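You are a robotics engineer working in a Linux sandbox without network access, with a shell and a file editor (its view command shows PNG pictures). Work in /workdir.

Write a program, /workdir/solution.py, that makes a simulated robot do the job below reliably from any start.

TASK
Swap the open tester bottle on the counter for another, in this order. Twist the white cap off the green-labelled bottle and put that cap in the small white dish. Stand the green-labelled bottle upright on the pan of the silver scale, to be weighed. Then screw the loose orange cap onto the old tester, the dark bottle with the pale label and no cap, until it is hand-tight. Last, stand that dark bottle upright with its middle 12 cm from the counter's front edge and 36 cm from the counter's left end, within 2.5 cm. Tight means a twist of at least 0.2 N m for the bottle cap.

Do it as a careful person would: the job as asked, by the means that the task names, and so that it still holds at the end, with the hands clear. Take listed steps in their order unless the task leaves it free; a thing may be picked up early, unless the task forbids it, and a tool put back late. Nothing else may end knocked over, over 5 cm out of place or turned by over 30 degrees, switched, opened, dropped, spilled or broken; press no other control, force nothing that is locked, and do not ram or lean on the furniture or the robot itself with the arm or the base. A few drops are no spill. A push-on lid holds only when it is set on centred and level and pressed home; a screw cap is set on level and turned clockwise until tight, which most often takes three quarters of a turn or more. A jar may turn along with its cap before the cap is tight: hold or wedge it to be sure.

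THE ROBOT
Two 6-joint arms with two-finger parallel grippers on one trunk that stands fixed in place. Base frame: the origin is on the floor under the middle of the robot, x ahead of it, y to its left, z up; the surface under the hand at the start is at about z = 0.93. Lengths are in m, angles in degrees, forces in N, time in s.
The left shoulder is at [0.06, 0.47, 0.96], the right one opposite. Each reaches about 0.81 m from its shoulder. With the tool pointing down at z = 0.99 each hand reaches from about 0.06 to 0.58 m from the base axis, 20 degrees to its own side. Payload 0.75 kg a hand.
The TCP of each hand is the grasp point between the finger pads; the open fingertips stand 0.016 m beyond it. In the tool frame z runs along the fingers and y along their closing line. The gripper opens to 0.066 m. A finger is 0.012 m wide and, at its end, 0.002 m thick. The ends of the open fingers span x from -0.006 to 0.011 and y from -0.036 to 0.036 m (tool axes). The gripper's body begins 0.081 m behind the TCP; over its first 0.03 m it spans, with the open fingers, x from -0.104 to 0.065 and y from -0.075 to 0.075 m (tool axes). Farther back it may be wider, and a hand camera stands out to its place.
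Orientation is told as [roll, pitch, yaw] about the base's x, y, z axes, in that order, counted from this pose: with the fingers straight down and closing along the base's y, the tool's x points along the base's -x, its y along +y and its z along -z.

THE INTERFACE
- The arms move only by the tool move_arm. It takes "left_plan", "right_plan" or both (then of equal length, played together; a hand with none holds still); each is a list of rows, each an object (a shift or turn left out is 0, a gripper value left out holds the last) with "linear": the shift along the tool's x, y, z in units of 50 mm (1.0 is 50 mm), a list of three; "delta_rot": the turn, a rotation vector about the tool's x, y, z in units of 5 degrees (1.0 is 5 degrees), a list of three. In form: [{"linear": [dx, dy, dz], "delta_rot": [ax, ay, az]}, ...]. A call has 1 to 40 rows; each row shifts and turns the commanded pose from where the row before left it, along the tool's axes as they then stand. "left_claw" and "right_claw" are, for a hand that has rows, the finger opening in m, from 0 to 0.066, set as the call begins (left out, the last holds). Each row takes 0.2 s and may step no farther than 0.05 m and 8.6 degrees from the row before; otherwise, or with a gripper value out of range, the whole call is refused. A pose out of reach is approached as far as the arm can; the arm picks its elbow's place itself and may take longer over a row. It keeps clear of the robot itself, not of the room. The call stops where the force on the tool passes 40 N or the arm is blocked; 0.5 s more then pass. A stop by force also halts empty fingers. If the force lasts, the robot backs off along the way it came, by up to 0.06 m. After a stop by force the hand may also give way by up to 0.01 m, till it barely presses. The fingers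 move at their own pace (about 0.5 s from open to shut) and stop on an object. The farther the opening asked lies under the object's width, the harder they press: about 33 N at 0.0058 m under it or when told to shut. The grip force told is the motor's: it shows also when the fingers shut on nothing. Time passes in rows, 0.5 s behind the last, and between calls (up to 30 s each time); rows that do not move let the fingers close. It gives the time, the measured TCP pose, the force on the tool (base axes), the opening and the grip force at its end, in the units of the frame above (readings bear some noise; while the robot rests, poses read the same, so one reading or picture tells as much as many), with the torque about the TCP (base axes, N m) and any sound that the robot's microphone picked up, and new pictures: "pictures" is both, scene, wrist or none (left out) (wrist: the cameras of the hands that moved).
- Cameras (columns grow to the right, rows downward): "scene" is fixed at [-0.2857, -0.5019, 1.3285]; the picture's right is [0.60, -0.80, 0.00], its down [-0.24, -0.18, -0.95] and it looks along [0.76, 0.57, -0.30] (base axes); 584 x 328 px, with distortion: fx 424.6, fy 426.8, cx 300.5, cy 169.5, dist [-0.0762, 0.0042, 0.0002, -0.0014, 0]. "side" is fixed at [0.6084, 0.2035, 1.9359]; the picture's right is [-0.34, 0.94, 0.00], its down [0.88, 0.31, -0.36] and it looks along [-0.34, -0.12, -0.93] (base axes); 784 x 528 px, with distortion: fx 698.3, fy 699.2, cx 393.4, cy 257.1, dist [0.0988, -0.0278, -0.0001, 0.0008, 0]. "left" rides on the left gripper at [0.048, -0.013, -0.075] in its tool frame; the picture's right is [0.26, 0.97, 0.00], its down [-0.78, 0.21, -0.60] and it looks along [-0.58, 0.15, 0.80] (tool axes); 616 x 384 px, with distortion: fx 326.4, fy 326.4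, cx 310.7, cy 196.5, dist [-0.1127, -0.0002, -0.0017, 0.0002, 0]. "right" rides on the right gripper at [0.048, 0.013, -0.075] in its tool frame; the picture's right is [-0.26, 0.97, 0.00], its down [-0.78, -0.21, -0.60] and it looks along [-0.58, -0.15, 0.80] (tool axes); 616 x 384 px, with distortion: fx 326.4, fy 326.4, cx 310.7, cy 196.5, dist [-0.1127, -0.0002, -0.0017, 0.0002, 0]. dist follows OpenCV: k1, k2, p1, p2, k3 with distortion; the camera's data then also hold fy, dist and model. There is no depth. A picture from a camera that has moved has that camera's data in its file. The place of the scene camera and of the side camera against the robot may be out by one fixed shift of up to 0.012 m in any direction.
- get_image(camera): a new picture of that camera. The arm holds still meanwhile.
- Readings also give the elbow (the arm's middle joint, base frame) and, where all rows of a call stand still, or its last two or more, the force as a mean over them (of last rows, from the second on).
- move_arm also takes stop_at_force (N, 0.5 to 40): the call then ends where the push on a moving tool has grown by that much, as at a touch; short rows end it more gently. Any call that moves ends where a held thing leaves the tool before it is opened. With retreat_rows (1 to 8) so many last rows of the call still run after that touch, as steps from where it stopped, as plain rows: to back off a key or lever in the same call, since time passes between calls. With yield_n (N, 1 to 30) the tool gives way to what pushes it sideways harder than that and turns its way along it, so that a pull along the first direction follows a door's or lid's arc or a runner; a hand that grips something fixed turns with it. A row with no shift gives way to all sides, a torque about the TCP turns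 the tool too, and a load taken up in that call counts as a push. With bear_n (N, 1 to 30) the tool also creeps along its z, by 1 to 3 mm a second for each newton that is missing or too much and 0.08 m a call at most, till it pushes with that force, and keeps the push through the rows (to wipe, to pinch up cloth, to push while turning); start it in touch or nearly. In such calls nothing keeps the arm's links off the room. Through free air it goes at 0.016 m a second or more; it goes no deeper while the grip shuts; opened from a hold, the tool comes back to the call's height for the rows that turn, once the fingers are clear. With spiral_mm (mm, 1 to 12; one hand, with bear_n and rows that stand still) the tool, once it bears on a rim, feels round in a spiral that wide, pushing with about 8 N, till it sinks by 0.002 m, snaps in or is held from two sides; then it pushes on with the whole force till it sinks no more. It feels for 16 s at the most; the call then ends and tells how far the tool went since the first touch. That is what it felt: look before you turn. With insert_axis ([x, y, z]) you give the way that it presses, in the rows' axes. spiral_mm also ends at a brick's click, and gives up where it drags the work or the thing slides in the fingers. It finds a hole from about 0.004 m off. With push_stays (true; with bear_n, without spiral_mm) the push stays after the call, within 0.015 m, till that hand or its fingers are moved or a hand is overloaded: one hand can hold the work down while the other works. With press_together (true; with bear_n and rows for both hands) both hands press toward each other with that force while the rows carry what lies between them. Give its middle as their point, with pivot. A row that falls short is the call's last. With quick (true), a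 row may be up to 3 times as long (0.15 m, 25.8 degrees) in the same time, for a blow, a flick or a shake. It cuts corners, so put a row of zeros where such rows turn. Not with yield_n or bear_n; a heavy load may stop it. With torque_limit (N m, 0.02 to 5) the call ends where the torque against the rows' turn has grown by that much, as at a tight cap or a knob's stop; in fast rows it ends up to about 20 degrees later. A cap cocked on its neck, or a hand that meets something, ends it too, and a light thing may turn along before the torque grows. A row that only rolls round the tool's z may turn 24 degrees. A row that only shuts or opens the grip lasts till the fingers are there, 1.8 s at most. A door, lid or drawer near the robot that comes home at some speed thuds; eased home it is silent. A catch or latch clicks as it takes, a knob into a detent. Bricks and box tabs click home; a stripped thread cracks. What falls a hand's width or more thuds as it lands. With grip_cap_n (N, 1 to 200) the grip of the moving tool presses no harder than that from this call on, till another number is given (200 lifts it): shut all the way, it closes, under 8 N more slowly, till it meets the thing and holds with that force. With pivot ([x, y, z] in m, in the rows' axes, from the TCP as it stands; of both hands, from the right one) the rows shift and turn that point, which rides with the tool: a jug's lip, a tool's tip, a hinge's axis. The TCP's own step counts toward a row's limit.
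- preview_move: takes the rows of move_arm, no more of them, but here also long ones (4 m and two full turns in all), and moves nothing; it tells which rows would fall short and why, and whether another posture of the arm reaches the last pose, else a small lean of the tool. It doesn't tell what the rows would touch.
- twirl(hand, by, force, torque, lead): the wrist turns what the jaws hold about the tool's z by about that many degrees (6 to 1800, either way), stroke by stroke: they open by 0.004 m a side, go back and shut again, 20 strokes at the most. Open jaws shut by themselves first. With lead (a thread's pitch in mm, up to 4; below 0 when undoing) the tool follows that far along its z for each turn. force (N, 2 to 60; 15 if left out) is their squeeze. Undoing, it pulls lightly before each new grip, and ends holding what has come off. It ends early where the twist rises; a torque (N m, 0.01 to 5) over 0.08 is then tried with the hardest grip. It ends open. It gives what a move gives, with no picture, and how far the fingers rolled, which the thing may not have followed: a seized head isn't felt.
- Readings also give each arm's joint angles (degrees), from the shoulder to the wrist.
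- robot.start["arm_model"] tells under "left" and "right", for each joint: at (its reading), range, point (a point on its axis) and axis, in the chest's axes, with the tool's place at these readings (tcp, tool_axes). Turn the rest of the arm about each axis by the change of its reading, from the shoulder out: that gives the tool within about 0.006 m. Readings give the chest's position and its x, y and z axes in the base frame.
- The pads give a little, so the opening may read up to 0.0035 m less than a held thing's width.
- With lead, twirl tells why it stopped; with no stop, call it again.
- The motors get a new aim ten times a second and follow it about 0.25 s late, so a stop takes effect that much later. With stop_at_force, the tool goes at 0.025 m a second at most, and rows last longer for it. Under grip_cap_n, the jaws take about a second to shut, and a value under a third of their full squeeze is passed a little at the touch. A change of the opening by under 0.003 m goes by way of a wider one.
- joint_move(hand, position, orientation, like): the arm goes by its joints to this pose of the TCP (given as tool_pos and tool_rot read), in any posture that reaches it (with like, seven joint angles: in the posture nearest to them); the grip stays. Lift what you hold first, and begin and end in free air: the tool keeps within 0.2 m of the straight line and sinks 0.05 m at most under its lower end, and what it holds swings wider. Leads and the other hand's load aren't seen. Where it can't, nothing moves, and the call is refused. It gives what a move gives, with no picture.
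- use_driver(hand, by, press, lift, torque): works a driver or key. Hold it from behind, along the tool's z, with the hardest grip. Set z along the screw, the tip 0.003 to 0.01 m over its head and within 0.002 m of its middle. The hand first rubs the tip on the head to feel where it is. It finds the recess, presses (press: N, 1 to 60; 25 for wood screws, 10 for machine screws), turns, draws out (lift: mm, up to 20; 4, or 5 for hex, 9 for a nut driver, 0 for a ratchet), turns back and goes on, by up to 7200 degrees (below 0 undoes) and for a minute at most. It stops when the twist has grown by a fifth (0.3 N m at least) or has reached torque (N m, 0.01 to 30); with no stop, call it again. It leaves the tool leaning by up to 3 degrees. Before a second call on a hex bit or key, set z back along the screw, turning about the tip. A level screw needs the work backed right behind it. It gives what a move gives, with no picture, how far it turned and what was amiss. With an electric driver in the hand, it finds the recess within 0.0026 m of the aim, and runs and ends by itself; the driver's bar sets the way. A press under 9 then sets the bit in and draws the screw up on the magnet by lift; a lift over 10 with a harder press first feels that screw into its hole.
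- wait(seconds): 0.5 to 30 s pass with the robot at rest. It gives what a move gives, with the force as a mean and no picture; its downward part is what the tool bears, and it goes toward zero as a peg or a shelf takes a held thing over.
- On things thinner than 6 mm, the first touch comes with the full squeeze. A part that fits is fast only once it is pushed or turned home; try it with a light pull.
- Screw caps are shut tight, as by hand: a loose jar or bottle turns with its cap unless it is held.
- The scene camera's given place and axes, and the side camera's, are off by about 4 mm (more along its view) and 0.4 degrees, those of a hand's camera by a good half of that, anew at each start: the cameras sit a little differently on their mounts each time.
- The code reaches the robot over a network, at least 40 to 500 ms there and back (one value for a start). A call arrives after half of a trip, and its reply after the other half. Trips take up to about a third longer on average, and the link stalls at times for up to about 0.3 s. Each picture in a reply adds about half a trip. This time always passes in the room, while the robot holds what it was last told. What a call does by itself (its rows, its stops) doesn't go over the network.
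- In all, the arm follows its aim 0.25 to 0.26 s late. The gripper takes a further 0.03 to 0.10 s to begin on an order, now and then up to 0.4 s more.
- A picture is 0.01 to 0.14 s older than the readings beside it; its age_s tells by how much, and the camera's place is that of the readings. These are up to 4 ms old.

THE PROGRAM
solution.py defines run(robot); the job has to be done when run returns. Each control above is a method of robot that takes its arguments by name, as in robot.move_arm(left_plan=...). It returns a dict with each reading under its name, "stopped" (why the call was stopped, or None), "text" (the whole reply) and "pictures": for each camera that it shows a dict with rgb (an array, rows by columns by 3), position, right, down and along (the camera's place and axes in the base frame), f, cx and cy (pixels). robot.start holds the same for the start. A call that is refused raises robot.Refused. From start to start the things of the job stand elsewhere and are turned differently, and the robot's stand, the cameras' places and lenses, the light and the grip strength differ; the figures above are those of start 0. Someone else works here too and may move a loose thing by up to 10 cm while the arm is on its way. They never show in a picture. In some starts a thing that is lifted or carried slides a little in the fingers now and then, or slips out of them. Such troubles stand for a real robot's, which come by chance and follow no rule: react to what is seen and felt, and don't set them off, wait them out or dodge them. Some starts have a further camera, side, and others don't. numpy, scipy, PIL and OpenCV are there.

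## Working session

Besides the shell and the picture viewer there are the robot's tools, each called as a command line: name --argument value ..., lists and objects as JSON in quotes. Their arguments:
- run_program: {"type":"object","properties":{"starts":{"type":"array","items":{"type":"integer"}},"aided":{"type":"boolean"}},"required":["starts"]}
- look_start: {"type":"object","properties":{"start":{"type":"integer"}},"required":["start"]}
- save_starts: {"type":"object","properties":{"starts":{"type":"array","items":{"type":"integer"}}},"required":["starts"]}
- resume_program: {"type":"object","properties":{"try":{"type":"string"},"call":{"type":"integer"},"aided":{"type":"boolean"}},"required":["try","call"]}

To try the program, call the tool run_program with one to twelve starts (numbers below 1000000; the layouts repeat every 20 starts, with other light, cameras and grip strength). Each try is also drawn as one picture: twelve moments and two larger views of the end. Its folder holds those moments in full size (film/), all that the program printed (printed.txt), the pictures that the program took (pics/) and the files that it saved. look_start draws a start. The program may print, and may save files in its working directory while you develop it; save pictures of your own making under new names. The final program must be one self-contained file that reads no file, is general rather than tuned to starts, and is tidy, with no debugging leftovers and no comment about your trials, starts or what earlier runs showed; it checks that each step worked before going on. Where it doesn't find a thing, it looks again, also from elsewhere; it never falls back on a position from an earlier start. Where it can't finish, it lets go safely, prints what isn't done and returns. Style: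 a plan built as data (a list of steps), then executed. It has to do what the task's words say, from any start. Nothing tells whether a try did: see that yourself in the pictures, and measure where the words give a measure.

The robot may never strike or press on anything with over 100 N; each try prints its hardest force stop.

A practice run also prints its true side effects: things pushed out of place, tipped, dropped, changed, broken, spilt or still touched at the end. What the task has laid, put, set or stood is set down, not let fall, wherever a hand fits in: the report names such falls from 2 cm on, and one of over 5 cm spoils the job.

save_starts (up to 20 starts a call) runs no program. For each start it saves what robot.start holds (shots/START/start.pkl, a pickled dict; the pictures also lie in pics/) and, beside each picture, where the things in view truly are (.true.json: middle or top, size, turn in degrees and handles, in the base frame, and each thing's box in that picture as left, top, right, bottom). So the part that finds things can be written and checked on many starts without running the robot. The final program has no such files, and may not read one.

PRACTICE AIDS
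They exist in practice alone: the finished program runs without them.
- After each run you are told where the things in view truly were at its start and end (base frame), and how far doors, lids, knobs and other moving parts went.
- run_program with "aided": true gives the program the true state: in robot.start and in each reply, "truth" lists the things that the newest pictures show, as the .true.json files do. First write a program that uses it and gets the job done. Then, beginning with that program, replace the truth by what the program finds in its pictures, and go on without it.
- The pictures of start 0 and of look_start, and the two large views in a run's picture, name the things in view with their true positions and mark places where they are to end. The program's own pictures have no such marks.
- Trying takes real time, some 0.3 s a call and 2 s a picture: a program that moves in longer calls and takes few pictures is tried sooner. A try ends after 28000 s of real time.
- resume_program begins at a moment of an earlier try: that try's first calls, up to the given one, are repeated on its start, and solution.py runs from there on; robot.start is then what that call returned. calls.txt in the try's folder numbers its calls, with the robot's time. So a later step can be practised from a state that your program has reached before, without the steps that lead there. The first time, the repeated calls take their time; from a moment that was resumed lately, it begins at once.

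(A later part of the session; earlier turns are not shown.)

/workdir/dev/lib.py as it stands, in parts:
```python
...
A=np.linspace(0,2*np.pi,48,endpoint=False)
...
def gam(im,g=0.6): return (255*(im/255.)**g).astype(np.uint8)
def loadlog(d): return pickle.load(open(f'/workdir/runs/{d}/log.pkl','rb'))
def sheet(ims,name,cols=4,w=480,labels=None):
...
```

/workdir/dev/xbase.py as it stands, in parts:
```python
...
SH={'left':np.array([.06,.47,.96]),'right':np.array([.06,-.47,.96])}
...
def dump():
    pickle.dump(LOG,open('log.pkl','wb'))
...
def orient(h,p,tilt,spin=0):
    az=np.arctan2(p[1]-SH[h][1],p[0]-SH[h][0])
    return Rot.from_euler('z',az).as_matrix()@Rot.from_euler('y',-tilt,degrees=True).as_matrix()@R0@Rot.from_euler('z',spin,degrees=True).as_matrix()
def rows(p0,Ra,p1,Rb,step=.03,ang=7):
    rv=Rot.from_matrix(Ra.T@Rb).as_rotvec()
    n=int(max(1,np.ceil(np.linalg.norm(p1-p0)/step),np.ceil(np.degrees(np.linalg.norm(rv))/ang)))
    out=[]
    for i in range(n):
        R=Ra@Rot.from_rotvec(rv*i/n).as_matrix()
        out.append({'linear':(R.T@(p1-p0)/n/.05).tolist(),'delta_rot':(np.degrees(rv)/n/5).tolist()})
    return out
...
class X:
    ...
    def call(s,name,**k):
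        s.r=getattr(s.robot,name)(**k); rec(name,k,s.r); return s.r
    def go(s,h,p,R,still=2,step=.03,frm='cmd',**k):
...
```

View /workdir/v/a.png

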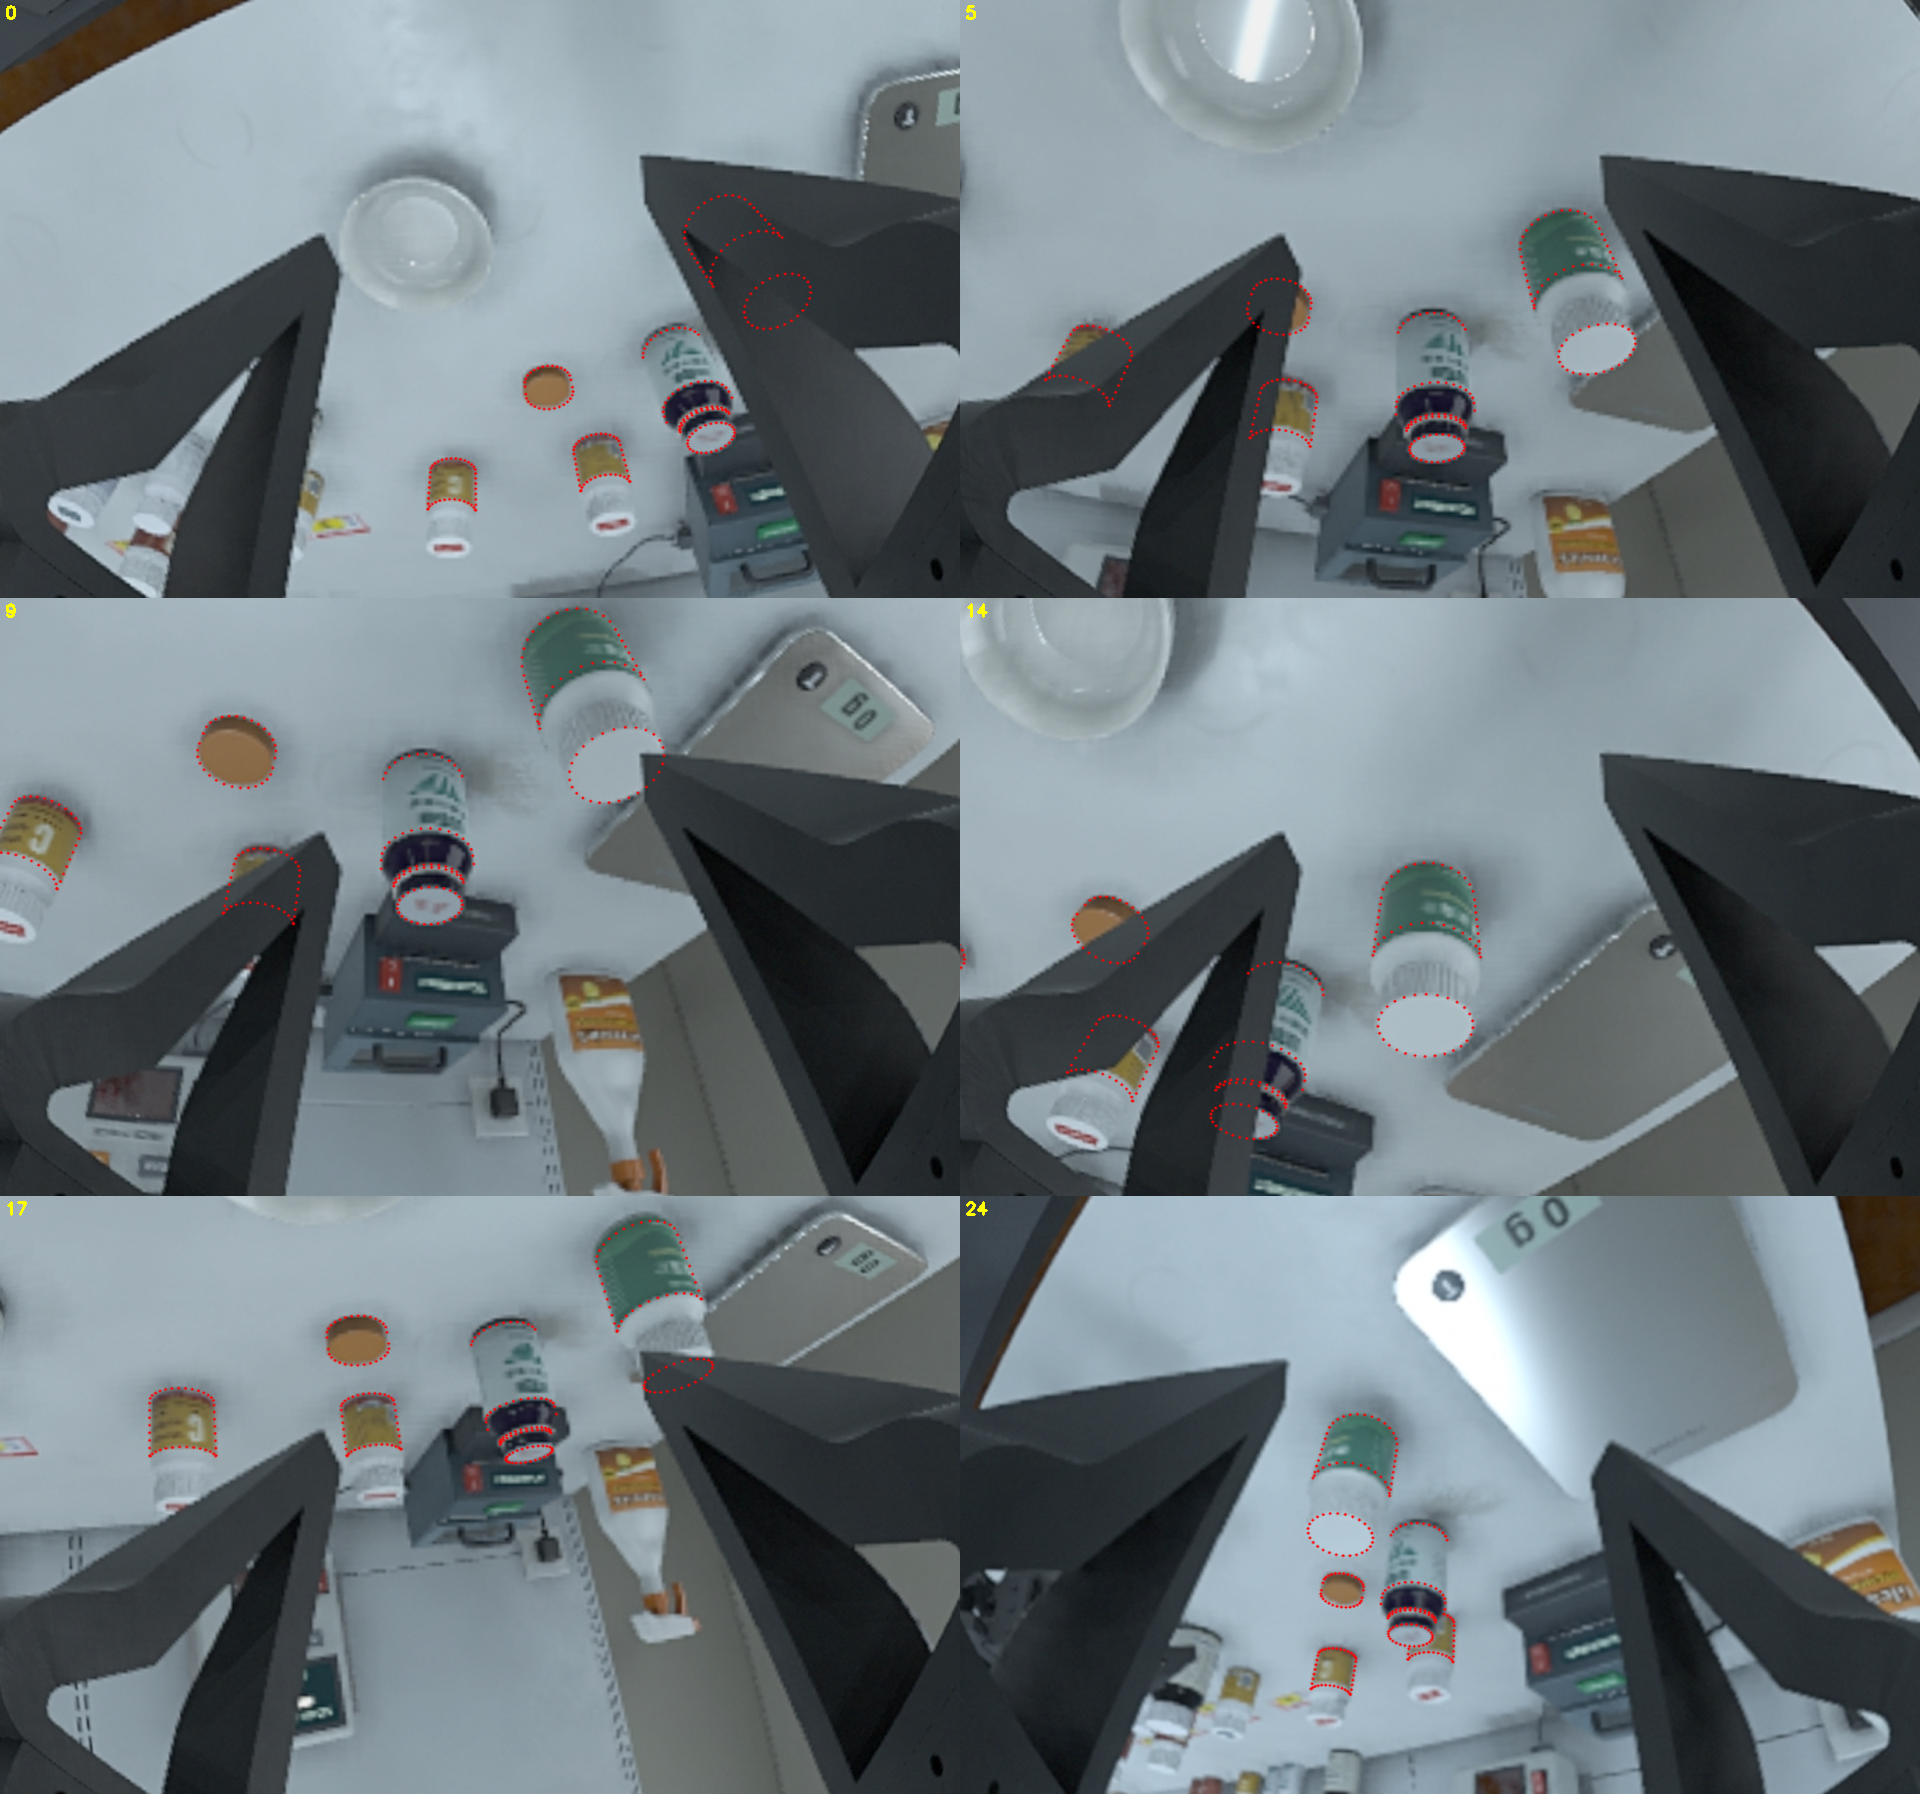

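```bash
cd /workdir; cat > dev/kin.py <<'EOF'
import numpy as np
from scipy.spatial.transform import Rotation as Rot
from lib import *
R0=np.diag([-1.,1,-1]); J=[0,1,3,4,5,6]
def rot(v): return cv2.Rodrigues(np.asarray(v,float))[0]
class Kin:
    def __init__(s,start,h):
        m=start['arm_model'][h]; s.at=np.radians(np.array(m['at'])[J]); s.pt=np.array(m['point'])[J]+start['chest position']; a=np.array(m['axis'])[J]; s.ax=a/np.linalg.norm(a,axis=1)[:,None]
        s.p=np.array(m['tcp'])+start['chest position']; u,_,v=np.linalg.svd(np.array(m['tool_axes']).T); s.R=u@v
    def fk(s,q):
        R=np.eye(3);t=np.zeros(3);A=[];P=[]
        for i in range(6):
            A.append(R@s.ax[i]);P.append(R@s.pt[i]+t)
            Q=rot(s.ax[i]*(q[i]-s.at[i])); t=R@(s.pt[i]-Q@s.pt[i])+t; R=R@Q
        p=R@s.p+t;A=np.array(A);P=np.array(P)
        return p,R@s.R,np.r_[A.T,np.cross(A,p-P).T],P
    def ik(s,p,R,q):
        q=q.copy()
        for _ in range(50):
            a,B,Jm,_=s.fk(q); e=np.r_[cv2.Rodrigues(R@B.T)[0].ravel(),p-a]
            q+=np.linalg.solve(Jm.T@Jm+1e-5*np.eye(6),Jm.T@e)
        return q
def pose(r,h): return np.array(r[h+'_tool_pos']),Rot.from_euler('xyz',r[h+'_tool_rot'],degrees=True).as_matrix()@R0
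def joints(r,h): return np.radians(np.array(r[h+'_joint angles'])[J])
EOF
python3 -c "
import sys;sys.path.insert(0,'dev')
from kin import *
for d in ('003_start0','003_start5'):
  L=loadlog(d)
  for h in ('right','left'):
    K=Kin(L[0][2],h); p,R=pose(L[0][2],h); qp=joints(L[0][2],h)
    print(np.linalg.norm(np.diff(np.r_[K.pt,[K.p]],axis=0),axis=1))
    for n,a,r in L[4:]:
        if h+'_plan' not in a: continue
        for row in a[h+'_plan']:
            p=p+R@np.array(row['linear'])*.05; R=R@rot(np.radians(np.array(row['delta_rot'])*5))
        q=joints(r,h); qc=K.ik(p,R,q); f=K.fk(q); m=pose(r,h)
        print(h[0],'move',np.degrees(q-qp).round(1),'lag',np.degrees(qc-q).round(2),'fk',((f[0]-m[0])*1e3).round(1),np.degrees(q[1]).round()); qp=q
"
```

```text
[0.048  0.3059 0.1999 0.1    0.1047 0.095 ]
r move [ -4.5   0.2   3.    0.   -4.5 -49.3] lag [-0.    0.93 -0.19  0.    0.11 -0.15] fk [-0.1  0.2 -0.3] 7.0
r move [ -3.   -2.8  12.6   0.1 -17.7   0. ] lag [-0.02 -0.98 -0.1  -0.1  -0.16 -0.15] fk [-0.1  0.3  0.1] 4.0
r move [-0.2 -0.1  0.   0.2 -0.1 29.4] lag [ 0.17 -0.89 -0.09 -0.27 -0.07  0.44] fk [0.1 0.1 0.6] 4.0
r move [  0.    0.    0.   -0.1  -0.1 -59.4] lag [ 0.2  -0.88 -0.1  -0.22  0.03 -0.14] fk [ 0.1  0.2 -0. ] 4.0
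r move [ 0.1 -0.1  0.1  0.  -0.2 29.4] lag [ 0.08 -0.78 -0.2  -0.2   0.24  0.45] fk [-0.3  0.3  0. ] 4.0
r move [ -0.4   7.9 -10.2   0.   -8.3   0.3] lag [ 0.13  0.4  -0.38 -0.2  -0.17  0.15] fk [ 0.  -0.1  0.1] 12.0
r move [-10.    0.8   3.7   0.1  14.5   0.3] lag [-0.07  0.37  0.27 -0.3   0.21 -0.15] fk [-0.4  0.4 -0.4] 12.0
r move [-0.1  0.   0.3  0.   0.  59.6] lag [ 0.02  0.35 -0.   -0.26  0.18  0.24] fk [0.1 0.1 0.1] 12.0
r move [  -0.2    0.     0.1   -0.1    0.  -119.7] lag [ 0.25  0.36 -0.12 -0.24  0.19 -0.03] fk [-0.2  0.1  0.3] 12.0
r move [ 0.   0.1  0.  -0.1  0.1 59.4] lag [ 0.23  0.27 -0.13 -0.1   0.11  0.55] fk [ 0.2 -0.3 -0.2] 13.0
r move [ 19.    7.2 -10.7   0.    3.6   0.6] lag [ 0.15  0.67 -0.7  -0.1   0.19 -0.05] fk [ 0.1  0.  -0. ] 20.0
r move [  0.1  -0.1  16.2   0.  -15.7   0. ] lag [ 0.05 -0.33  0.14 -0.1  -0.05 -0.05] fk [0.  0.1 0.1] 20.0
r move [  0.    0.1 -15.7   0.   15.3   0. ] lag [ 0.05  0.67 -1.2  -0.1   0.59 -0.05] fk [ 0.1  0.1 -0. ] 20.0
r move [-13.2 -42.3  51.5  -0.1 -48.2   0.1] lag [ 0.08 -0.78 -0.19  0.01  0.02 -0.16] fk [0.2 0.  0.1] -22.0
r move [  1.    0.   16.5  -0.2 -38.1   0.4] lag [-0.11  0.79  0.03  0.23 -0.17 -0.58] fk [-0.3 -0.  -0.1] -22.0
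r move [  4.   14.3  -2.9   2.5 -25.7  -2.7] lag [-0.47  0.75 -0.56 -2.33 -0.24  2.19] fk [-0.3  0.3  0.5] -8.0
r move [-1.  -2.5 -0.4  6.5  9.3 -5.1] lag [  515.18   -69.11   -37.58  -908.74   548.46 -1792.68] fk [ 0.1 -0.2 -0.5] -11.0
[0.0481 0.3059 0.2    0.0999 0.1047 0.095 ]
l move [ 42.1  31.5 -32.6  -0.3   1.1   0.1] lag [-0.12  0.07 -0.29  0.4  -0.14 -0.25] fk [-0.4 -0.5  0.1] 13.0
l move [  9.   10.7 -15.8  -0.2  -4.5  -0.1] lag [-0.14 -0.06 -0.22  0.6  -0.48 -0.16] fk [ 0.4  0.2 -0. ] 24.0
l move [  0.2   0.5  -0.8  -0.1   0.1 -30. ] lag [-0.34 -0.58  0.61  0.67 -0.6  -0.16] fk [-0.3 -0.4  0.5] 24.0
l move [-0.1  0.1  0.1  0.1 -0.5 59.7] lag [-0.25 -0.65  0.47  0.62 -0.08  0.14] fk [ 0.1 -0.1 -0.2] 24.0
l move [  3.    5.3   1.2  -0.1 -26.6 -29.7] lag [-0.09 -0.46  1.24  0.7  -0.93 -0.16] fk [ 0.   0.2 -0.3] 29.0
l move [  1.6 -16.1  40.7  -0.3 -42.4   0.3] lag [-0.06 -2.22  0.5   1.01 -0.64 -0.46] fk [ 0.1  0.2 -0.3] 13.0
l move [ -1.2  -6.7  24.3  -0.6 -37.9   0.7] lag [-0.03 -1.91  0.45  0.79 -0.6  -0.35] fk [0.2 0.3 0.6] 7.0
l move [  0.    1.9   6.8   1.6 -15.8  -1.7] lag [-0.03 -0.    0.57 -0.03 -0.53  0.57] fk [ 0. -0. -0.] 8.0
l move [  0.    0.1   0.1   1.    0.  -20.8] lag [-0.02 -0.1   0.47 -0.96 -0.54  1.3 ] fk [ 0.1  0.3 -0.5] 9.0
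l move [ 0.   0.   0.3 -0.6  0.  40.3] lag [-0.03 -0.1   0.17 -0.51 -0.53  1.14] fk [-0.1 -0.   0.1] 9.0
l move [  0.    0.    0.    0.4   0.  -19.7] lag [-0.03 -0.1   0.17 -0.83 -0.53  0.77] fk [-0.2 -0.   0.3] 9.0
l move [  9.9  13.1 -18.9   0.4   6.4  -0.7] lag [ 0.14 -0.19 -0.58 -1.25 -0.29  1.49] fk [-0.7 -0.  -0.5] 22.0
l move [  0.1   3.  -31.5  -2.   53.2   1.7] lag [ 0.04 -0.22 -0.62  0.8   0.08 -0.26] fk [ 0.4  0.4 -0.2] 25.0
l move [-22.3 -10.2  -6.5   0.5  68.    0. ] lag [-0.32 -1.63 -0.29  0.3  -0.14 -0.25] fk [-0.   0.1  0.4] 15.0
[0.048  0.3058 0.1999 0.1    0.1047 0.095 ]
r move [ -4.2   4.5  -2.    0.2  -2.8 -49.1] lag [-0.02  0.52 -0.39  0.   -0.29 -0.07] fk [-0.1  0.1  0.3] 7.0
r move [ -3.   -2.7  11.7   0.  -17.5  -0.2] lag [-0.04 -1.49  0.61  0.01 -0.77  0.13] fk [-0.3  0.   0.4] 4.0
r move [-0.1 -0.3  0.6  0.1 -0.8 30. ] lag [ 0.05 -1.19  0.01 -0.07  0.03  0.12] fk [0.1 0.2 0. ] 4.0
r move [  0.   -0.1   0.1   0.    0.  -59.6] lag [ 0.07 -1.1  -0.08 -0.12  0.02 -0.26] fk [-0.2  0.4 -0.2] 4.0
r move [-0.1 -0.1  0.   0.1  0.2 29.5] lag [ 0.16 -0.99 -0.09 -0.19 -0.17  0.23] fk [ 0.2 -0.2  0.1] 4.0
r move [ -0.1   7.6 -10.    0.   -8.5   0.1] lag [-0.09  0.49 -0.47 -0.19 -0.38  0.14] fk [-0.4  0.   0.2] 12.0
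r move [-10.2   0.7   3.9  -0.1  14.1   0.1] lag [-0.09  0.57 -0.03 -0.1   0.41  0.04] fk [-0.2 -0.3 -0.7] 12.0
r move [-0.2  0.1  0.   0.2  0.4 59.8] lag [ 0.09  0.46 -0.02 -0.26 -0.02  0.22] fk [-0.3  0.2  0.2] 12.0
r move [   0.     0.1    0.1    0.     0.  -119.9] lag [ 0.13  0.35 -0.1  -0.34 -0.02  0.15] fk [-0.3 -0.1 -0.2] 12.0
r move [ 0.   0.   0.  -0.1  0.2 59.8] lag [ 0.11  0.37 -0.13 -0.2  -0.19  0.34] fk [-0.6  0.1 -0.1] 12.0
r move [ 18.8   7.3 -10.6  -0.2   3.1   0.3] lag [ 0.24  0.66 -0.79  0.    0.38  0.04] fk [ 0.1 -0.2 -0.1] 20.0
r move [  0.    0.1  15.9   0.  -15.2  -0.1] lag [ 0.24 -0.54  0.35  0.   -0.36  0.14] fk [ 0.1 -0.  -0.2] 20.0
r move [  0.1   0.  -16.1   0.   15.3   0. ] lag [ 0.14  0.56 -0.59  0.    0.28  0.14] fk [-0.2  0.4 -0.1] 20.0
r move [-12.8 -42.5  51.8  -0.1 -48.1   0.2] lag [-0.25 -0.68  0.12  0.13 -0.39 -0.09] fk [-0.2 -0.1 -0.1] -23.0
r move [  0.4   0.1  16.5   0.4 -37.9  -0.4] lag [ 0.16  0.79  0.34 -0.18 -0.79  0.23] fk [-0.2  0.  -0.4] -22.0
r move [  3.5  14.1  -2.3  -2.  -25.9   2. ] lag [ 0.3   0.95 -0.84  1.58 -0.66 -1.53] fk [-0.3  0.1  0.3] -8.0
r move [-25.7  -9.1 -37.8   2.5 121.2  -2.5] lag [ 0.64  0.53 -0.5  -0.8   0.12  0.83] fk [-0.1 -0.1  0.2] -18.0
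[0.0481 0.3058 0.2    0.1    0.1048 0.095 ]
l move [ 42.   31.4 -32.8  -0.1   1.1   0.7] lag [-0.02  0.13 -0.18  0.2   0.01 -0.45] fk [-0.2  0.1  0.2] 13.0
l move [  9.   10.7 -15.6  -0.2  -4.3  -0.2] lag [-0.05  0.02 -0.36  0.4  -0.51 -0.26] fk [-0.6  0.1  0.2] 24.0
l move [  0.    0.2  -0.3   0.   -0.4 -29.9] lag [-0.04 -0.18 -0.05  0.37 -0.12 -0.36] fk [-0.  -0.1 -0.1] 24.0
l move [ 0.2  0.2 -0.5 -0.2  0.2 59.4] lag [-0.26 -0.38  0.44  0.62 -0.31  0.24] fk [-0.4 -0.   0.6] 24.0
l move [  3.1   5.5   1.9  -0.3 -26.8 -29.1] lag [-0.2  -0.4   0.53  0.9  -0.97 -0.66] fk [-0.7 -0.4  0.3] 29.0
l move [  1.5 -16.1  40.3  -0.2 -42.6  -0.1] lag [-0.07 -2.2   0.27  1.12 -0.51 -0.57] fk [ 0.1 -0.1 -0.6] 13.0
l move [ -1.1  -6.7  24.2  -2.4 -37.7   2.5] lag [-0.14 -1.9   0.34  1.59 -0.68 -1.14] fk [-0.  -0.1  0.1] 7.0
l move [  0.2   1.6   7.1   4.4 -15.8  -4.4] lag [-0.34  0.3   0.17 -0.98 -0.61  1.42] fk [-0.3 -0.1  0.3] 8.0
l move [ -0.2   0.2   0.1  -0.1  -0.4 -20. ] lag [-0.13  0.1   0.07 -0.8  -0.22  1.35] fk [ 0.2 -0.   0.2] 8.0
l move [-0.1  0.   0.1 -1.1  0.2 41.2] lag [-0.04  0.1  -0.03  0.14 -0.42  0.29] fk [-0.2 -0.  -0.4] 8.0
l move [  0.    0.    0.    0.2  -0.1 -20. ] lag [-0.04  0.1  -0.03  0.02 -0.31  0.22] fk [-0.2 -0.2  0.3] 8.0
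l move [ 10.   13.  -18.8   1.1   6.1  -1.3] lag [ 0.03  0.12 -0.89 -1.13  0.23  1.57] fk [-0.7  0.  -0.6] 21.0
l move [  0.1   3.2 -32.   -2.1  53.7   2.2] lag [-0.06 -0.09 -0.46  1.12  0.11 -0.77] fk [0.  0.4 0.1] 25.0
l move [-22.3 -10.2  -6.2   0.8  67.6  -0.3] lag [-0.42 -1.47 -0.48  0.3   0.31 -0.45] fk [0.1 0.2 0.3] 14.0
```

```bash
cd /workdir; cat >> dev/xbase.py <<'EOF'
import cv2
J=[0,1,3,4,5,6]
def rot(v): return cv2.Rodrigues(np.asarray(v,float))[0]
def logr(R): return Rot.from_matrix(R).as_rotvec()
class Kin:
    def __init__(s,start,h):
        m=start['arm_model'][h]; s.at=np.radians(np.array(m['at'])[J]); s.pt=np.array(m['point'])[J]+start['chest position']; a=np.array(m['axis'])[J]; s.ax=a/np.linalg.norm(a,axis=1)[:,None]
        s.p=np.array(m['tcp'])+start['chest position']; u,_,v=np.linalg.svd(np.array(m['tool_axes']).T); s.R=u@v
    def fk(s,q):
        R=np.eye(3);t=np.zeros(3);A=[];P=[]
        for i in range(6):
            A.append(R@s.ax[i]);P.append(R@s.pt[i]+t)
            Q=rot(s.ax[i]*(q[i]-s.at[i])); t=R@(s.pt[i]-Q@s.pt[i])+t; R=R@Q
        p=R@s.p+t;A=np.array(A);P=np.array(P)
        return p,R@s.R,np.r_[A.T,np.cross(A,p-P).T],P
    def ik(s,p,R,q):
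        q=q.copy()
        for _ in range(30):
            a,B,Jm,_=s.fk(q); e=np.r_[logr(R@B.T),p-a]
            q+=np.linalg.solve(Jm.T@Jm+1e-4*np.eye(6),Jm.T@e)
        return q
def joints(r,h): return np.radians(np.array(r[h+'_joint angles'])[J])
def rpy(R): return Rot.from_matrix(R@R0).as_euler('xyz',degrees=True).tolist()
EOF
cat dev/xbase.py > solution.py; cat >> solution.py <<'EOF'
def run(robot):
    x=X(robot)
    def jm(h,p,R):
        x.call('joint_move',hand=h,position=list(map(float,p)),orientation=rpy(R)); x.cmd[h]=(np.array(p),R)
        print('jm',h,x.r['t'],x.r['stopped'],x.r[h+'_tool_pos'],p,x.r[h+'_joint angles'])
    def note(r): return [l for l in r['text'].split('\n') if not l.startswith(('left_','right_','chest','t:'))]
    try:
        for h,p in (('right',(.34,-.55,1.05)),('left',(.30,.08,1.08))):
            jm(h,p,orient(h,p,0,0))
            for w in (.066,.05,.035,.02,0):
                x.go(h,*x.cmd[h],still=4,pictures='wrist',**{h+'_claw':w})
            x.go(h,*x.cmd[h],still=3,**{h+'_claw':.05})
        # friction staircase
        h='right'; p=np.array([.33,-.12,1.10]); jm(h,p,orient(h,p,0,0)); K=Kin(robot.start,h); q0=K.ik(*x.cmd[h],joints(x.r,h))
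        for k in [0,.5,1,1.5,2,1.5,1,.5,0,-.5,-1,-1.5,-1,-.5,0,.5,1]:
            qc=q0+np.radians([.3,1,.6,.5,.5,.5])*k*np.array([1,1,-1,1,1,1]); f=K.fk(qc)
            x.call('move_arm',right_plan=rows(*x.cmd[h],f[0],f[1])+[Z]); x.cmd[h]=f[:2]
            print('stair',k,np.degrees(qc-q0).round(2),np.degrees(joints(x.r,h)-q0).round(2),x.r[h+'_ft_force'])
        jm('right',(.3,-.3,1.12),orient('right',(.3,-.3,1.12),0,0))
        W=np.array([.33,-.12,1.0])
        jm('left',W+[0,0,.06],orient('left',W,78,0))
        for th in (12,20):
          x.go('left',W,orient('left',W,90-th,0),still=3)
          pl,Rl=pose(x.r,'left'); print('holder',pl,rpy(Rl))
          top=pl+[0,0,.11]
          x.go('right',top,orient('right',top,0,0),pictures='both')
          for sp in range(-170,171,20):
            R=orient('right',top,0,sp); d=R.T@(SH['left']-top); phi=np.degrees(np.arctan2(d[1],d[0]))
            plan=[{'linear':[0,0,0],'delta_rot':[0,0,sp/5]}]+[{'linear':[0,0,.003/.05],'delta_rot':[0,0,0]}]*30
            r=robot.preview_move(right_plan=plan)
            print(th,sp,round(phi),[t[:230] for t in note(r)])
          x.go('right',top+[0,-.1,0],orient('right',top,0,0))
    finally: dump()
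EOF
```

```text
(no output)
```

run_program --starts '[0]' --aided true

```text
start 0: the program ran to its end; ended at 61 s after 76 calls; force stops 0; side effects: none; picture: runs/004_start0/film.png
truly, at the start (base frame, m): spirulina bottle middle [0.45, -0.06, 0.974], turned -90.0 degrees; bottle cap middle [0.45, -0.06, 1.013], turned -90.0 degrees; sample dish middle [0.396, -0.262, 0.947], turned 54.0 degrees; scale pan top [0.498, 0.12, 0.948], turned -90.0 degrees; lutein bottle middle [0.56, -0.1, 0.979], turned -90.0 degrees; stocking counter top [0.61, -0.501, 0.93], turned -90.0 degrees; scale tare button middle [0.394, 0.065, 0.949], slid to -0.0 (shut 0.0, open 0.002); bottle cap middle [0.57, -0.21, 0.936], turned -90.0 degrees; bottle cap middle [0.545, -0.45, 1.036], turned -30.0 degrees; collagen bottle middle [0.545, -0.45, 0.987], turned -30.0 degrees; bottle cap middle [0.675, -0.18, 1.008], turned 66.0 degrees; scale middle [0.48, 0.12, 0.939], turned -90.0 degrees; bottle cap middle [0.67, -0.33, 1.008], turned -80.0 degrees; sample bottle middle [0.675, -0.18, 0.971], turned 66.0 degrees; sample bottle middle [0.67, -0.33, 0.971], turned -80.0 degrees
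truly, at the end (base frame, m): spirulina bottle middle [0.45, -0.06, 0.974], turned -90.0 degrees; bottle cap middle [0.45, -0.06, 1.013], turned -90.0 degrees; sample dish middle [0.396, -0.262, 0.947], turned 54.0 degrees; scale pan top [0.498, 0.12, 0.948], turned -90.0 degrees; lutein bottle middle [0.56, -0.1, 0.979], turned -90.0 degrees; stocking counter top [0.61, -0.501, 0.93], turned -90.0 degrees; scale tare button middle [0.394, 0.065, 0.949], slid to -0.0 (shut 0.0, open 0.002); bottle cap middle [0.57, -0.21, 0.936], turned -90.0 degrees; scale middle [0.48, 0.12, 0.939], turned -90.0 degrees; cards drawer middle [0.469, -0.04, 0.729], slid to 0.0 (shut 0.0, open 0.4); bottle cap middle [0.545, -0.45, 1.036], turned -30.0 degrees; collagen bottle middle [0.545, -0.45, 0.987], turned -30.0 degrees; sample bottle middle [0.675, -0.18, 0.971], turned 66.0 degrees; bottle cap middle [0.675, -0.18, 1.008], turned 66.0 degrees; bottle cap middle [0.67, -0.33, 1.008], turned -80.0 degrees; sample bottle middle [0.67, -0.33, 0.971], turned -80.0 degrees
truly, parts that move: scale tare button slides from 0 (shut) to 2 (open) mm: -0 at the start, -0 to -0 on the way, -0 at the end; cards drawer slides from 0 (shut) to 400 (open) mm: 0 at the start, 0 to 0 on the way, 0 at the end; printer power switch turns from -12 (shut) to 12 (open) degrees: 12 at the start, 12 to 12 on the way, 12 at the end
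7] M [0.29, 0.25, 0.01] [65.3, 28.7, 0.0, 92.4, 0.5, -18.4, -0.7] 0.0498
holder [ 0.3311 -0.1189  0.9957] [0.8999999999999886, -77.39999999999998, -66.09999999999998]
right t 51.9 aim [ 0.3311 -0.1189  1.1057] err mm [-0.4 -2.2 -5.5] deg [-0.5  0.6 -0.2] None F [-12.6, -16.0, -11.6] M [0.38, -0.19, -0.03] [52.1, 19.1, 0.0, 56.3, 0.2, 105.5, 0.0] 0.0498
12 -170 -72 ['every row is in reach']
12 -150 -92 ['every row is in reach']
12 -130 -112 ['every row is in reach']
12 -110 -132 ['every row is in reach']
12 -90 -152 ['every row is in reach']
12 -70 -172 ['every row is in reach']
12 -50 168 ['every row is in reach']
12 -30 148 ['every row is in reach']
12 -10 128 ['every row is in reach']
12 10 108 ['every row is in reach']
12 30 88 ['every row is in reach']
12 50 68 ['every row is in reach']
12 70 48 ['every row is in reach']
12 90 28 ['every row is in reach']
12 110 8 ['every row is in reach']
12 130 -12 ['every row is in reach']
12 150 -32 ['every row is in reach']
12 170 -52 ['every row is in reach']
right t 54.7 aim [ 0.3311 -0.2189  1.1057] err mm [  2.9   3.  -13.5] deg [-1.5  1.9 -0. ] None F [12.3, 12.7, 7.9] M [-0.17, 0.32, -0.02] [42.8, 4.8, 0.0, 78.0, 0.2, 99.6, -9.6] 0.0498
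left t 56.2 aim [ 0.33 -0.12  1.  ] err mm [ -0.4   3.  -23.2] deg [2.2 1.  0.3] None F [-4.8, 9.9, -4.2] M [-0.25, -0.22, -0.01] [65.4, 28.8, 0.0, 89.3, 2.3, -5.7, -2.3] 0.0498
holder [ 0.3296 -0.117   0.9768] [0.1000000000000065, -67.6, -65.19999999999999]
right t 58.0 aim [ 0.3296 -0.117   1.0868] err mm [ 0.2 -2.4 -5.7] deg [-0.6  0.4  0.1] None F [-11.2, -18.0, -9.3] M [0.49, -0.12, 0.13] [52.4, 18.2, 0.0, 61.4, 0.0, 101.2, -0.3] 0.0495
20 -170 -72 ['every row is in reach']
20 -150 -92 ['every row is in reach']
20 -130 -112 ['every row is in reach']
20 -110 -132 ['every row is in reach']
20 -90 -152 ['every row is in reach']
20 -70 -172 ['every row is in reach']
20 -50 168 ['every row is in reach']
20 -30 148 ['every row is in reach']
20 -10 128 ['every row is in reach']
20 10 108 ['every row is in reach']
20 30 88 ['every row is in reach']
20 50 68 ['every row is in reach']
20 70 48 ['every row is in reach']
20 90 28 ['every row is in reach']
20 110 8 ['every row is in reach']
20 130 -12 ['every row is in reach']
20 150 -32 ['every row is in reach']
20 170 -52 ['every row is in reach']
right t 60.9 aim [ 0.3296 -0.217   1.0868] err mm [  1.    2.2 -13.8] deg [-1.6  1.6 -0. ] None F [12.3, 12.9, 6.7] M [-0.29, 0.24, -0.01] [43.4, 4.0, 0.0, 82.6, -0.1, 95.6, -9.2] 0.0499
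```

```bash
cd /workdir; d=$(ls -d runs/* | tail -1); echo $d; cut -c1-300 $d/printed.txt
```

```text
runs/004_start0
jm right 2.0 None [0.3418, -0.5498, 1.0418] (0.34, -0.55, 1.05) [-15.7, -11.1, 0.0, 105.8, -0.1, 87.3, 0.0]
right t 3.6 aim [ 0.34 -0.55  1.05] err mm [ 1.4 -0.1 -8.5] deg [0.4 1.8 0.1] None F [12.3, -2.6, 3.8] M [0.01, 0.34, -0.01] [-15.9, -11.2, 0.0, 105.9, -0.1, 87.2, -0.1] 0.0657
right t 5.4 aim [ 0.34 -0.55  1.05] err mm [ 1.2 -0.1 -8.7] deg [0.4 1.8 0.1] None F [12.6, -4.4, 5.0] M [0.19, 0.33, -0.02] [-15.9, -11.3, 0.0, 106.0, -0.1, 87.1, -0.1] 0.0501
right t 7.0 aim [ 0.34 -0.55  1.05] err mm [ 1.1 -0.2 -8.7] deg [0.4 1.8 0.1] None F [10.2, -2.0, 2.7] M [0.2, 0.29, -0.03] [-15.9, -11.3, 0.0, 106.0, -0.1, 87.1, -0.1] 0.0353
right t 8.6 aim [ 0.34 -0.55  1.05] err mm [ 1.2 -0.2 -8.6] deg [0.4 1.7 0.1] None F [6.7, -2.6, 1.6] M [0.14, 0.35, 0.01] [-15.9, -11.3, 0.0, 106.0, -0.1, 87.1, -0.1] 0.0201
right t 10.4 aim [ 0.34 -0.55  1.05] err mm [ 1.2 -0.2 -8.6] deg [0.4 1.7 0.1] None F [6.9, -2.5, 0.9] M [0.17, 0.32, 0.02] [-15.9, -11.4, 0.0, 106.1, -0.1, 87.0, -0.1] 0.0004
right t 12.4 aim [ 0.34 -0.55  1.05] err mm [ 1.1 -0.5 -8.5] deg [0.4 1.7 0.1] None F [-2.4, -0.3, -0.2] M [-0.1, -0.09, 0.02] [-15.9, -11.4, 0.0, 106.1, -0.1, 87.0, -0.1] 0.0498
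jm left 14.3 None [0.2996, 0.0828, 1.0737] (0.3, 0.08, 1.08) [58.3, 21.5, 0.0, 57.7, -0.1, 102.2, 0.0]
left t 15.9 aim [0.3  0.08 1.08] err mm [-0.3  2.3 -6.2] deg [1.1 0.5 0.1] None F [-10.0, 17.9, -8.9] M [0.29, 0.18, -0.02] [58.3, 21.5, 0.0, 57.6, -0.1, 102.1, 0.0] 0.066
left t 17.7 aim [0.3  0.08 1.08] err mm [-0.3  1.5 -6.1] deg [1.1 0.5 0.1] None F [-11.2, 18.6, -11.1] M [-0.24, -0.05, -0.07] [58.4, 21.7, 0.0, 57.4, -0.1, 102.1, 0.0] 0.0499
left t 19.5 aim [0.3  0.08 1.08] err mm [-0.1  0.4 -6.5] deg [1.1 0.5 0.1] None F [-10.8, 18.7, -11.4] M [-0.23, -0.03, -0.07] [58.4, 21.8, 0.0, 57.2, -0.1, 102.1, 0.0] 0.0352
left t 21.3 aim [0.3  0.08 1.08] err mm [ 0.   0.3 -6.4] deg [1.  0.5 0.1] None F [-6.0, 9.5, -4.1] M [-0.05, 0.1, -0.02] [58.4, 21.9, 0.0, 57.2, -0.1, 102.1, 0.0] 0.0201
left t 23.1 aim [0.3  0.08 1.08] err mm [ 0.1  0.1 -6.4] deg [1.  0.5 0.1] None F [-6.0, 9.4, -5.1] M [-0.02, 0.09, -0.02] [58.4, 21.9, 0.0, 57.1, -0.1, 102.1, 0.0] 0.0002
left t 24.6 aim [0.3  0.08 1.08] err mm [ 0.1  0.1 -6.5] deg [1.  0.5 0.1] None F [0.2, 0.6, 2.5] M [0.18, 0.2, -0.02] [58.4, 21.9, 0.0, 57.1, -0.1, 102.1, 0.0] 0.0498
jm right 26.7 None [0.3301, -0.1213, 1.0948] [ 0.33 -0.12  1.1 ] [52.2, 18.8, 0.0, 57.8, 0.0, 104.5, -0.1]
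stair 0 [0. 0. 0. 0. 0. 0.] [-0.05  0.43  0.36 -0.    0.26 -0.05] [-12.1, -15.1, -10.5]
stair 0.5 [ 0.15  0.5  -0.3   0.25  0.25  0.25] [0.05 0.63 0.36 0.2  0.26 0.05] [-9.1, -13.3, -7.2]
stair 1 [ 0.3  1.  -0.6  0.5  0.5  0.5] [ 0.15  1.23 -0.04  0.6   0.56  0.15] [-12.0, -17.2, -11.0]
stair 1.5 [ 0.45  1.5  -0.9   0.75  0.75  0.75] [ 0.35  1.43 -0.04  0.6   0.56  0.45] [-7.6, -12.5, -6.2]
stair 2 [ 0.6  2.  -1.2  1.   1.   1. ] [ 0.45  2.13 -0.54  0.9   0.76  0.65] [-12.6, -17.8, -11.3]
stair 1.5 [ 0.45  1.5  -0.9   0.75  0.75  0.75] [ 0.45  2.13 -0.54  0.7   0.86  0.65] [-7.7, -10.2, -5.9]
stair 1 [ 0.3  1.  -0.6  0.5  0.5  0.5] [ 0.45  2.13 -0.54  0.5   0.66  0.65] [6.7, 9.9, 9.1]
stair 0.5 [ 0.15  0.5  -0.3   0.25  0.25  0.25] [0.25 2.13 0.06 0.5  0.16 0.45] [6.8, 10.0, 4.2]
stair 0 [0. 0. 0. 0. 0. 0.] [ 0.15  2.13  0.06 -0.1   0.16  0.35] [13.4, 17.9, 9.6]
stair -0.5 [-0.15 -0.5   0.3  -0.25 -0.25 -0.25] [-0.05  2.13  0.06 -0.1   0.16  0.05] [4.5, 7.7, -1.2]
stair -1 [-0.3 -1.   0.6 -0.5 -0.5 -0.5] [-0.25  1.63  0.36 -0.3  -0.04 -0.15] [14.5, 20.4, 10.1]
stair -1.5 [-0.45 -1.5   0.9  -0.75 -0.75 -0.75] [-0.35  0.93  0.86 -0.7  -0.54 -0.75] [14.2, 18.6, 10.5]
stair -1 [-0.3 -1.   0.6 -0.5 -0.5 -0.5] [-0.35  0.93  0.96 -0.7  -0.64 -0.75] [0.5, 0.5, -4.0]
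stair -0.5 [-0.15 -0.5   0.3  -0.25 -0.25 -0.25] [-0.25  0.93  0.86 -0.3  -0.44 -0.75] [-1.5, -3.1, -5.3]
stair 0 [0. 0. 0. 0. 0. 0.] [-0.15  0.93  0.86 -0.3  -0.44 -0.15] [1.3, 0.4, -1.1]
stair 0.5 [ 0.15  0.5  -0.3   0.25  0.25  0.25] [ 0.15  0.93  0.66 -0.2  -0.24  0.15] [-7.5, -10.1, -9.4]
stair 1 [ 0.3  1.  -0.6  0.5  0.5  0.5] [0.25 1.03 0.46 0.2  0.16 0.35] [-12.1, -15.7, -11.4]
jm right 44.8 None [0.3029, -0.2966, 1.1116] (0.3, -0.3, 1.12) [35.4, -9.7, 0.0, 90.9, 0.2, 100.5, -0.1]
jm left 47.7 None [0.3315, -0.1199, 1.055] [ 0.33 -0.12  1.06] [65.3, 23.9, 0.0, 87.9, 0.7, -9.0, -0.8]
left t 49.5 aim [ 0.33 -0.12  1.  ] err mm [ 1.1  1.1 -4.3] deg [0.6 0.1 0.2] None F [1.9, -4.8, 5.7] M [0.29, 0.25, 0.01] [65.3, 28.7, 0.0, 92.4, 0.5, -18.4, -0.7] 0.0498
holder [ 0.3311 -0.1189  0.9957] [0.8999999999999886, -77.39999999999998, -66.09999999999998]
right t 51.9 aim [ 0.3311 -0.1189  1.1057] err mm [-0.4 -2.2 -5.5] deg [-0.5  0.6 -0.2] None F [-12.6, -16.0, -11.6] M [0.38, -0.19, -0.03] [52.1, 19.1, 0.0, 56.3, 0.2, 105.5, 0.0] 0.0498
12 -170 -72 ['every row is in reach']
12 -150 -92 ['every row is in reach']
12 -130 -112 ['every row is in reach']
12 -110 -132 ['every row is in reach']
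12 -90 -152 ['every row is in reach']
12 -70 -172 ['every row is in reach']
12 -50 168 ['every row is in reach']
12 -30 148 ['every row is in reach']
12 -10 128 ['every row is in reach']
12 10 108 ['every row is in reach']
12 30 88 ['every row is in reach']
12 50 68 ['every row is in reach']
12 70 48 ['every row is in reach']
12 90 28 ['every row is in reach']
12 110 8 ['every row is in reach']
12 130 -12 ['every row is in reach']
12 150 -32 ['every row is in reach']
12 170 -52 ['every row is in reach']
right t 54.7 aim [ 0.3311 -0.2189  1.1057] err mm [  2.9   3.  -13.5] deg [-1.5  1.9 -0. ] None F [12.3, 12.7, 7.9] M [-0.17, 0.32, -0.02] [42.8, 4.8, 0.0, 78.0, 0.2, 99.6, -9.6] 0.0498
left t 56.2 aim [ 0.33 -0.12  1.  ] err mm [ -0.4   3.  -23.2] deg [2.2 1.  0.3] None F [-4.8, 9.9, -4.2] M [-0.25, -0.22, -0.01] [65.4, 28.8, 0.0, 89.3, 2.3, -5.7, -2.3] 0.0498
holder [ 0.3296 -0.117   0.9768] [0.1000000000000065, -67.6, -65.19999999999999]
right t 58.0 aim [ 0.3296 -0.117   1.0868] err mm [ 0.2 -2.4 -5.7] deg [-0.6  0.4  0.1] None F [-11.2, -18.0, -9.3] M [0.49, -0.12, 0.13] [52.4, 18.2, 0.0, 61.4, 0.0, 101.2, -0.3] 0.0495
20 -170 -72 ['every row is in reach']
20 -150 -92 ['every row is in reach']
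20 -130 -112 ['every row is in reach']
20 -110 -132 ['every row is in reach']
20 -90 -152 ['every row is in reach']
20 -70 -172 ['every row is in reach']
20 -50 168 ['every row is in reach']
20 -30 148 ['every row is in reach']
20 -10 128 ['every row is in reach']
20 10 108 ['every row is in reach']
20 30 88 ['every row is in reach']
20 50 68 ['every row is in reach']
20 70 48 ['every row is in reach']
20 90 28 ['every row is in reach']
20 110 8 ['every row is in reach']
20 130 -12 ['every row is in reach']
20 150 -32 ['every row is in reach']
20 170 -52 ['every row is in reach']
right t 60.9 aim [ 0.3296 -0.217   1.0868] err mm [  1.    2.2 -13.8] deg [-1.6  1.6 -0. ] None F [12.3, 12.9, 6.7] M [-0.29, 0.24, -0.01] [43.4, 4.0, 0.0, 82.6, -0.1, 95.6, -9.2] 0.0499
```

```bash
cd /workdir; python3 -c "
import sys;sys.path.insert(0,'dev')
from lib import *
L=loadlog('004_start0')
ims=[];lab=[]
for i,(n,a,r) in enumerate(L):
    if i in (2,3,5,6,9,10):
      for c,p in r['pictures'].items():
        im=cv2.resize(gam(p['rgb'],.5),None,fx=1.5,fy=1.5,interpolation=cv2.INTER_CUBIC)
        ims.append(im);lab.append(f'{i} {c} '+str(r[c+'_gripper_width']))
sheet(ims,'a',2,924,lab)
ims=[]
for i,(n,a,r) in enumerate(L):
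    if 'scene' in r['pictures'] and i>0: ims+=[gam(r['pictures'][c]['rgb']) for c in ('scene','side')]
sheet(ims[:2],'b',2,900)
"
```

```text
Traceback (most recent call last):
  File "<string>", line 14, in <module>
    if 'scene' in r['pictures'] and i>0: ims+=[gam(r['pictures'][c]['rgb']) for c in ('scene','side')]
                                                   ~~~~~~~~~~~~~^^^
KeyError: 'side'
```

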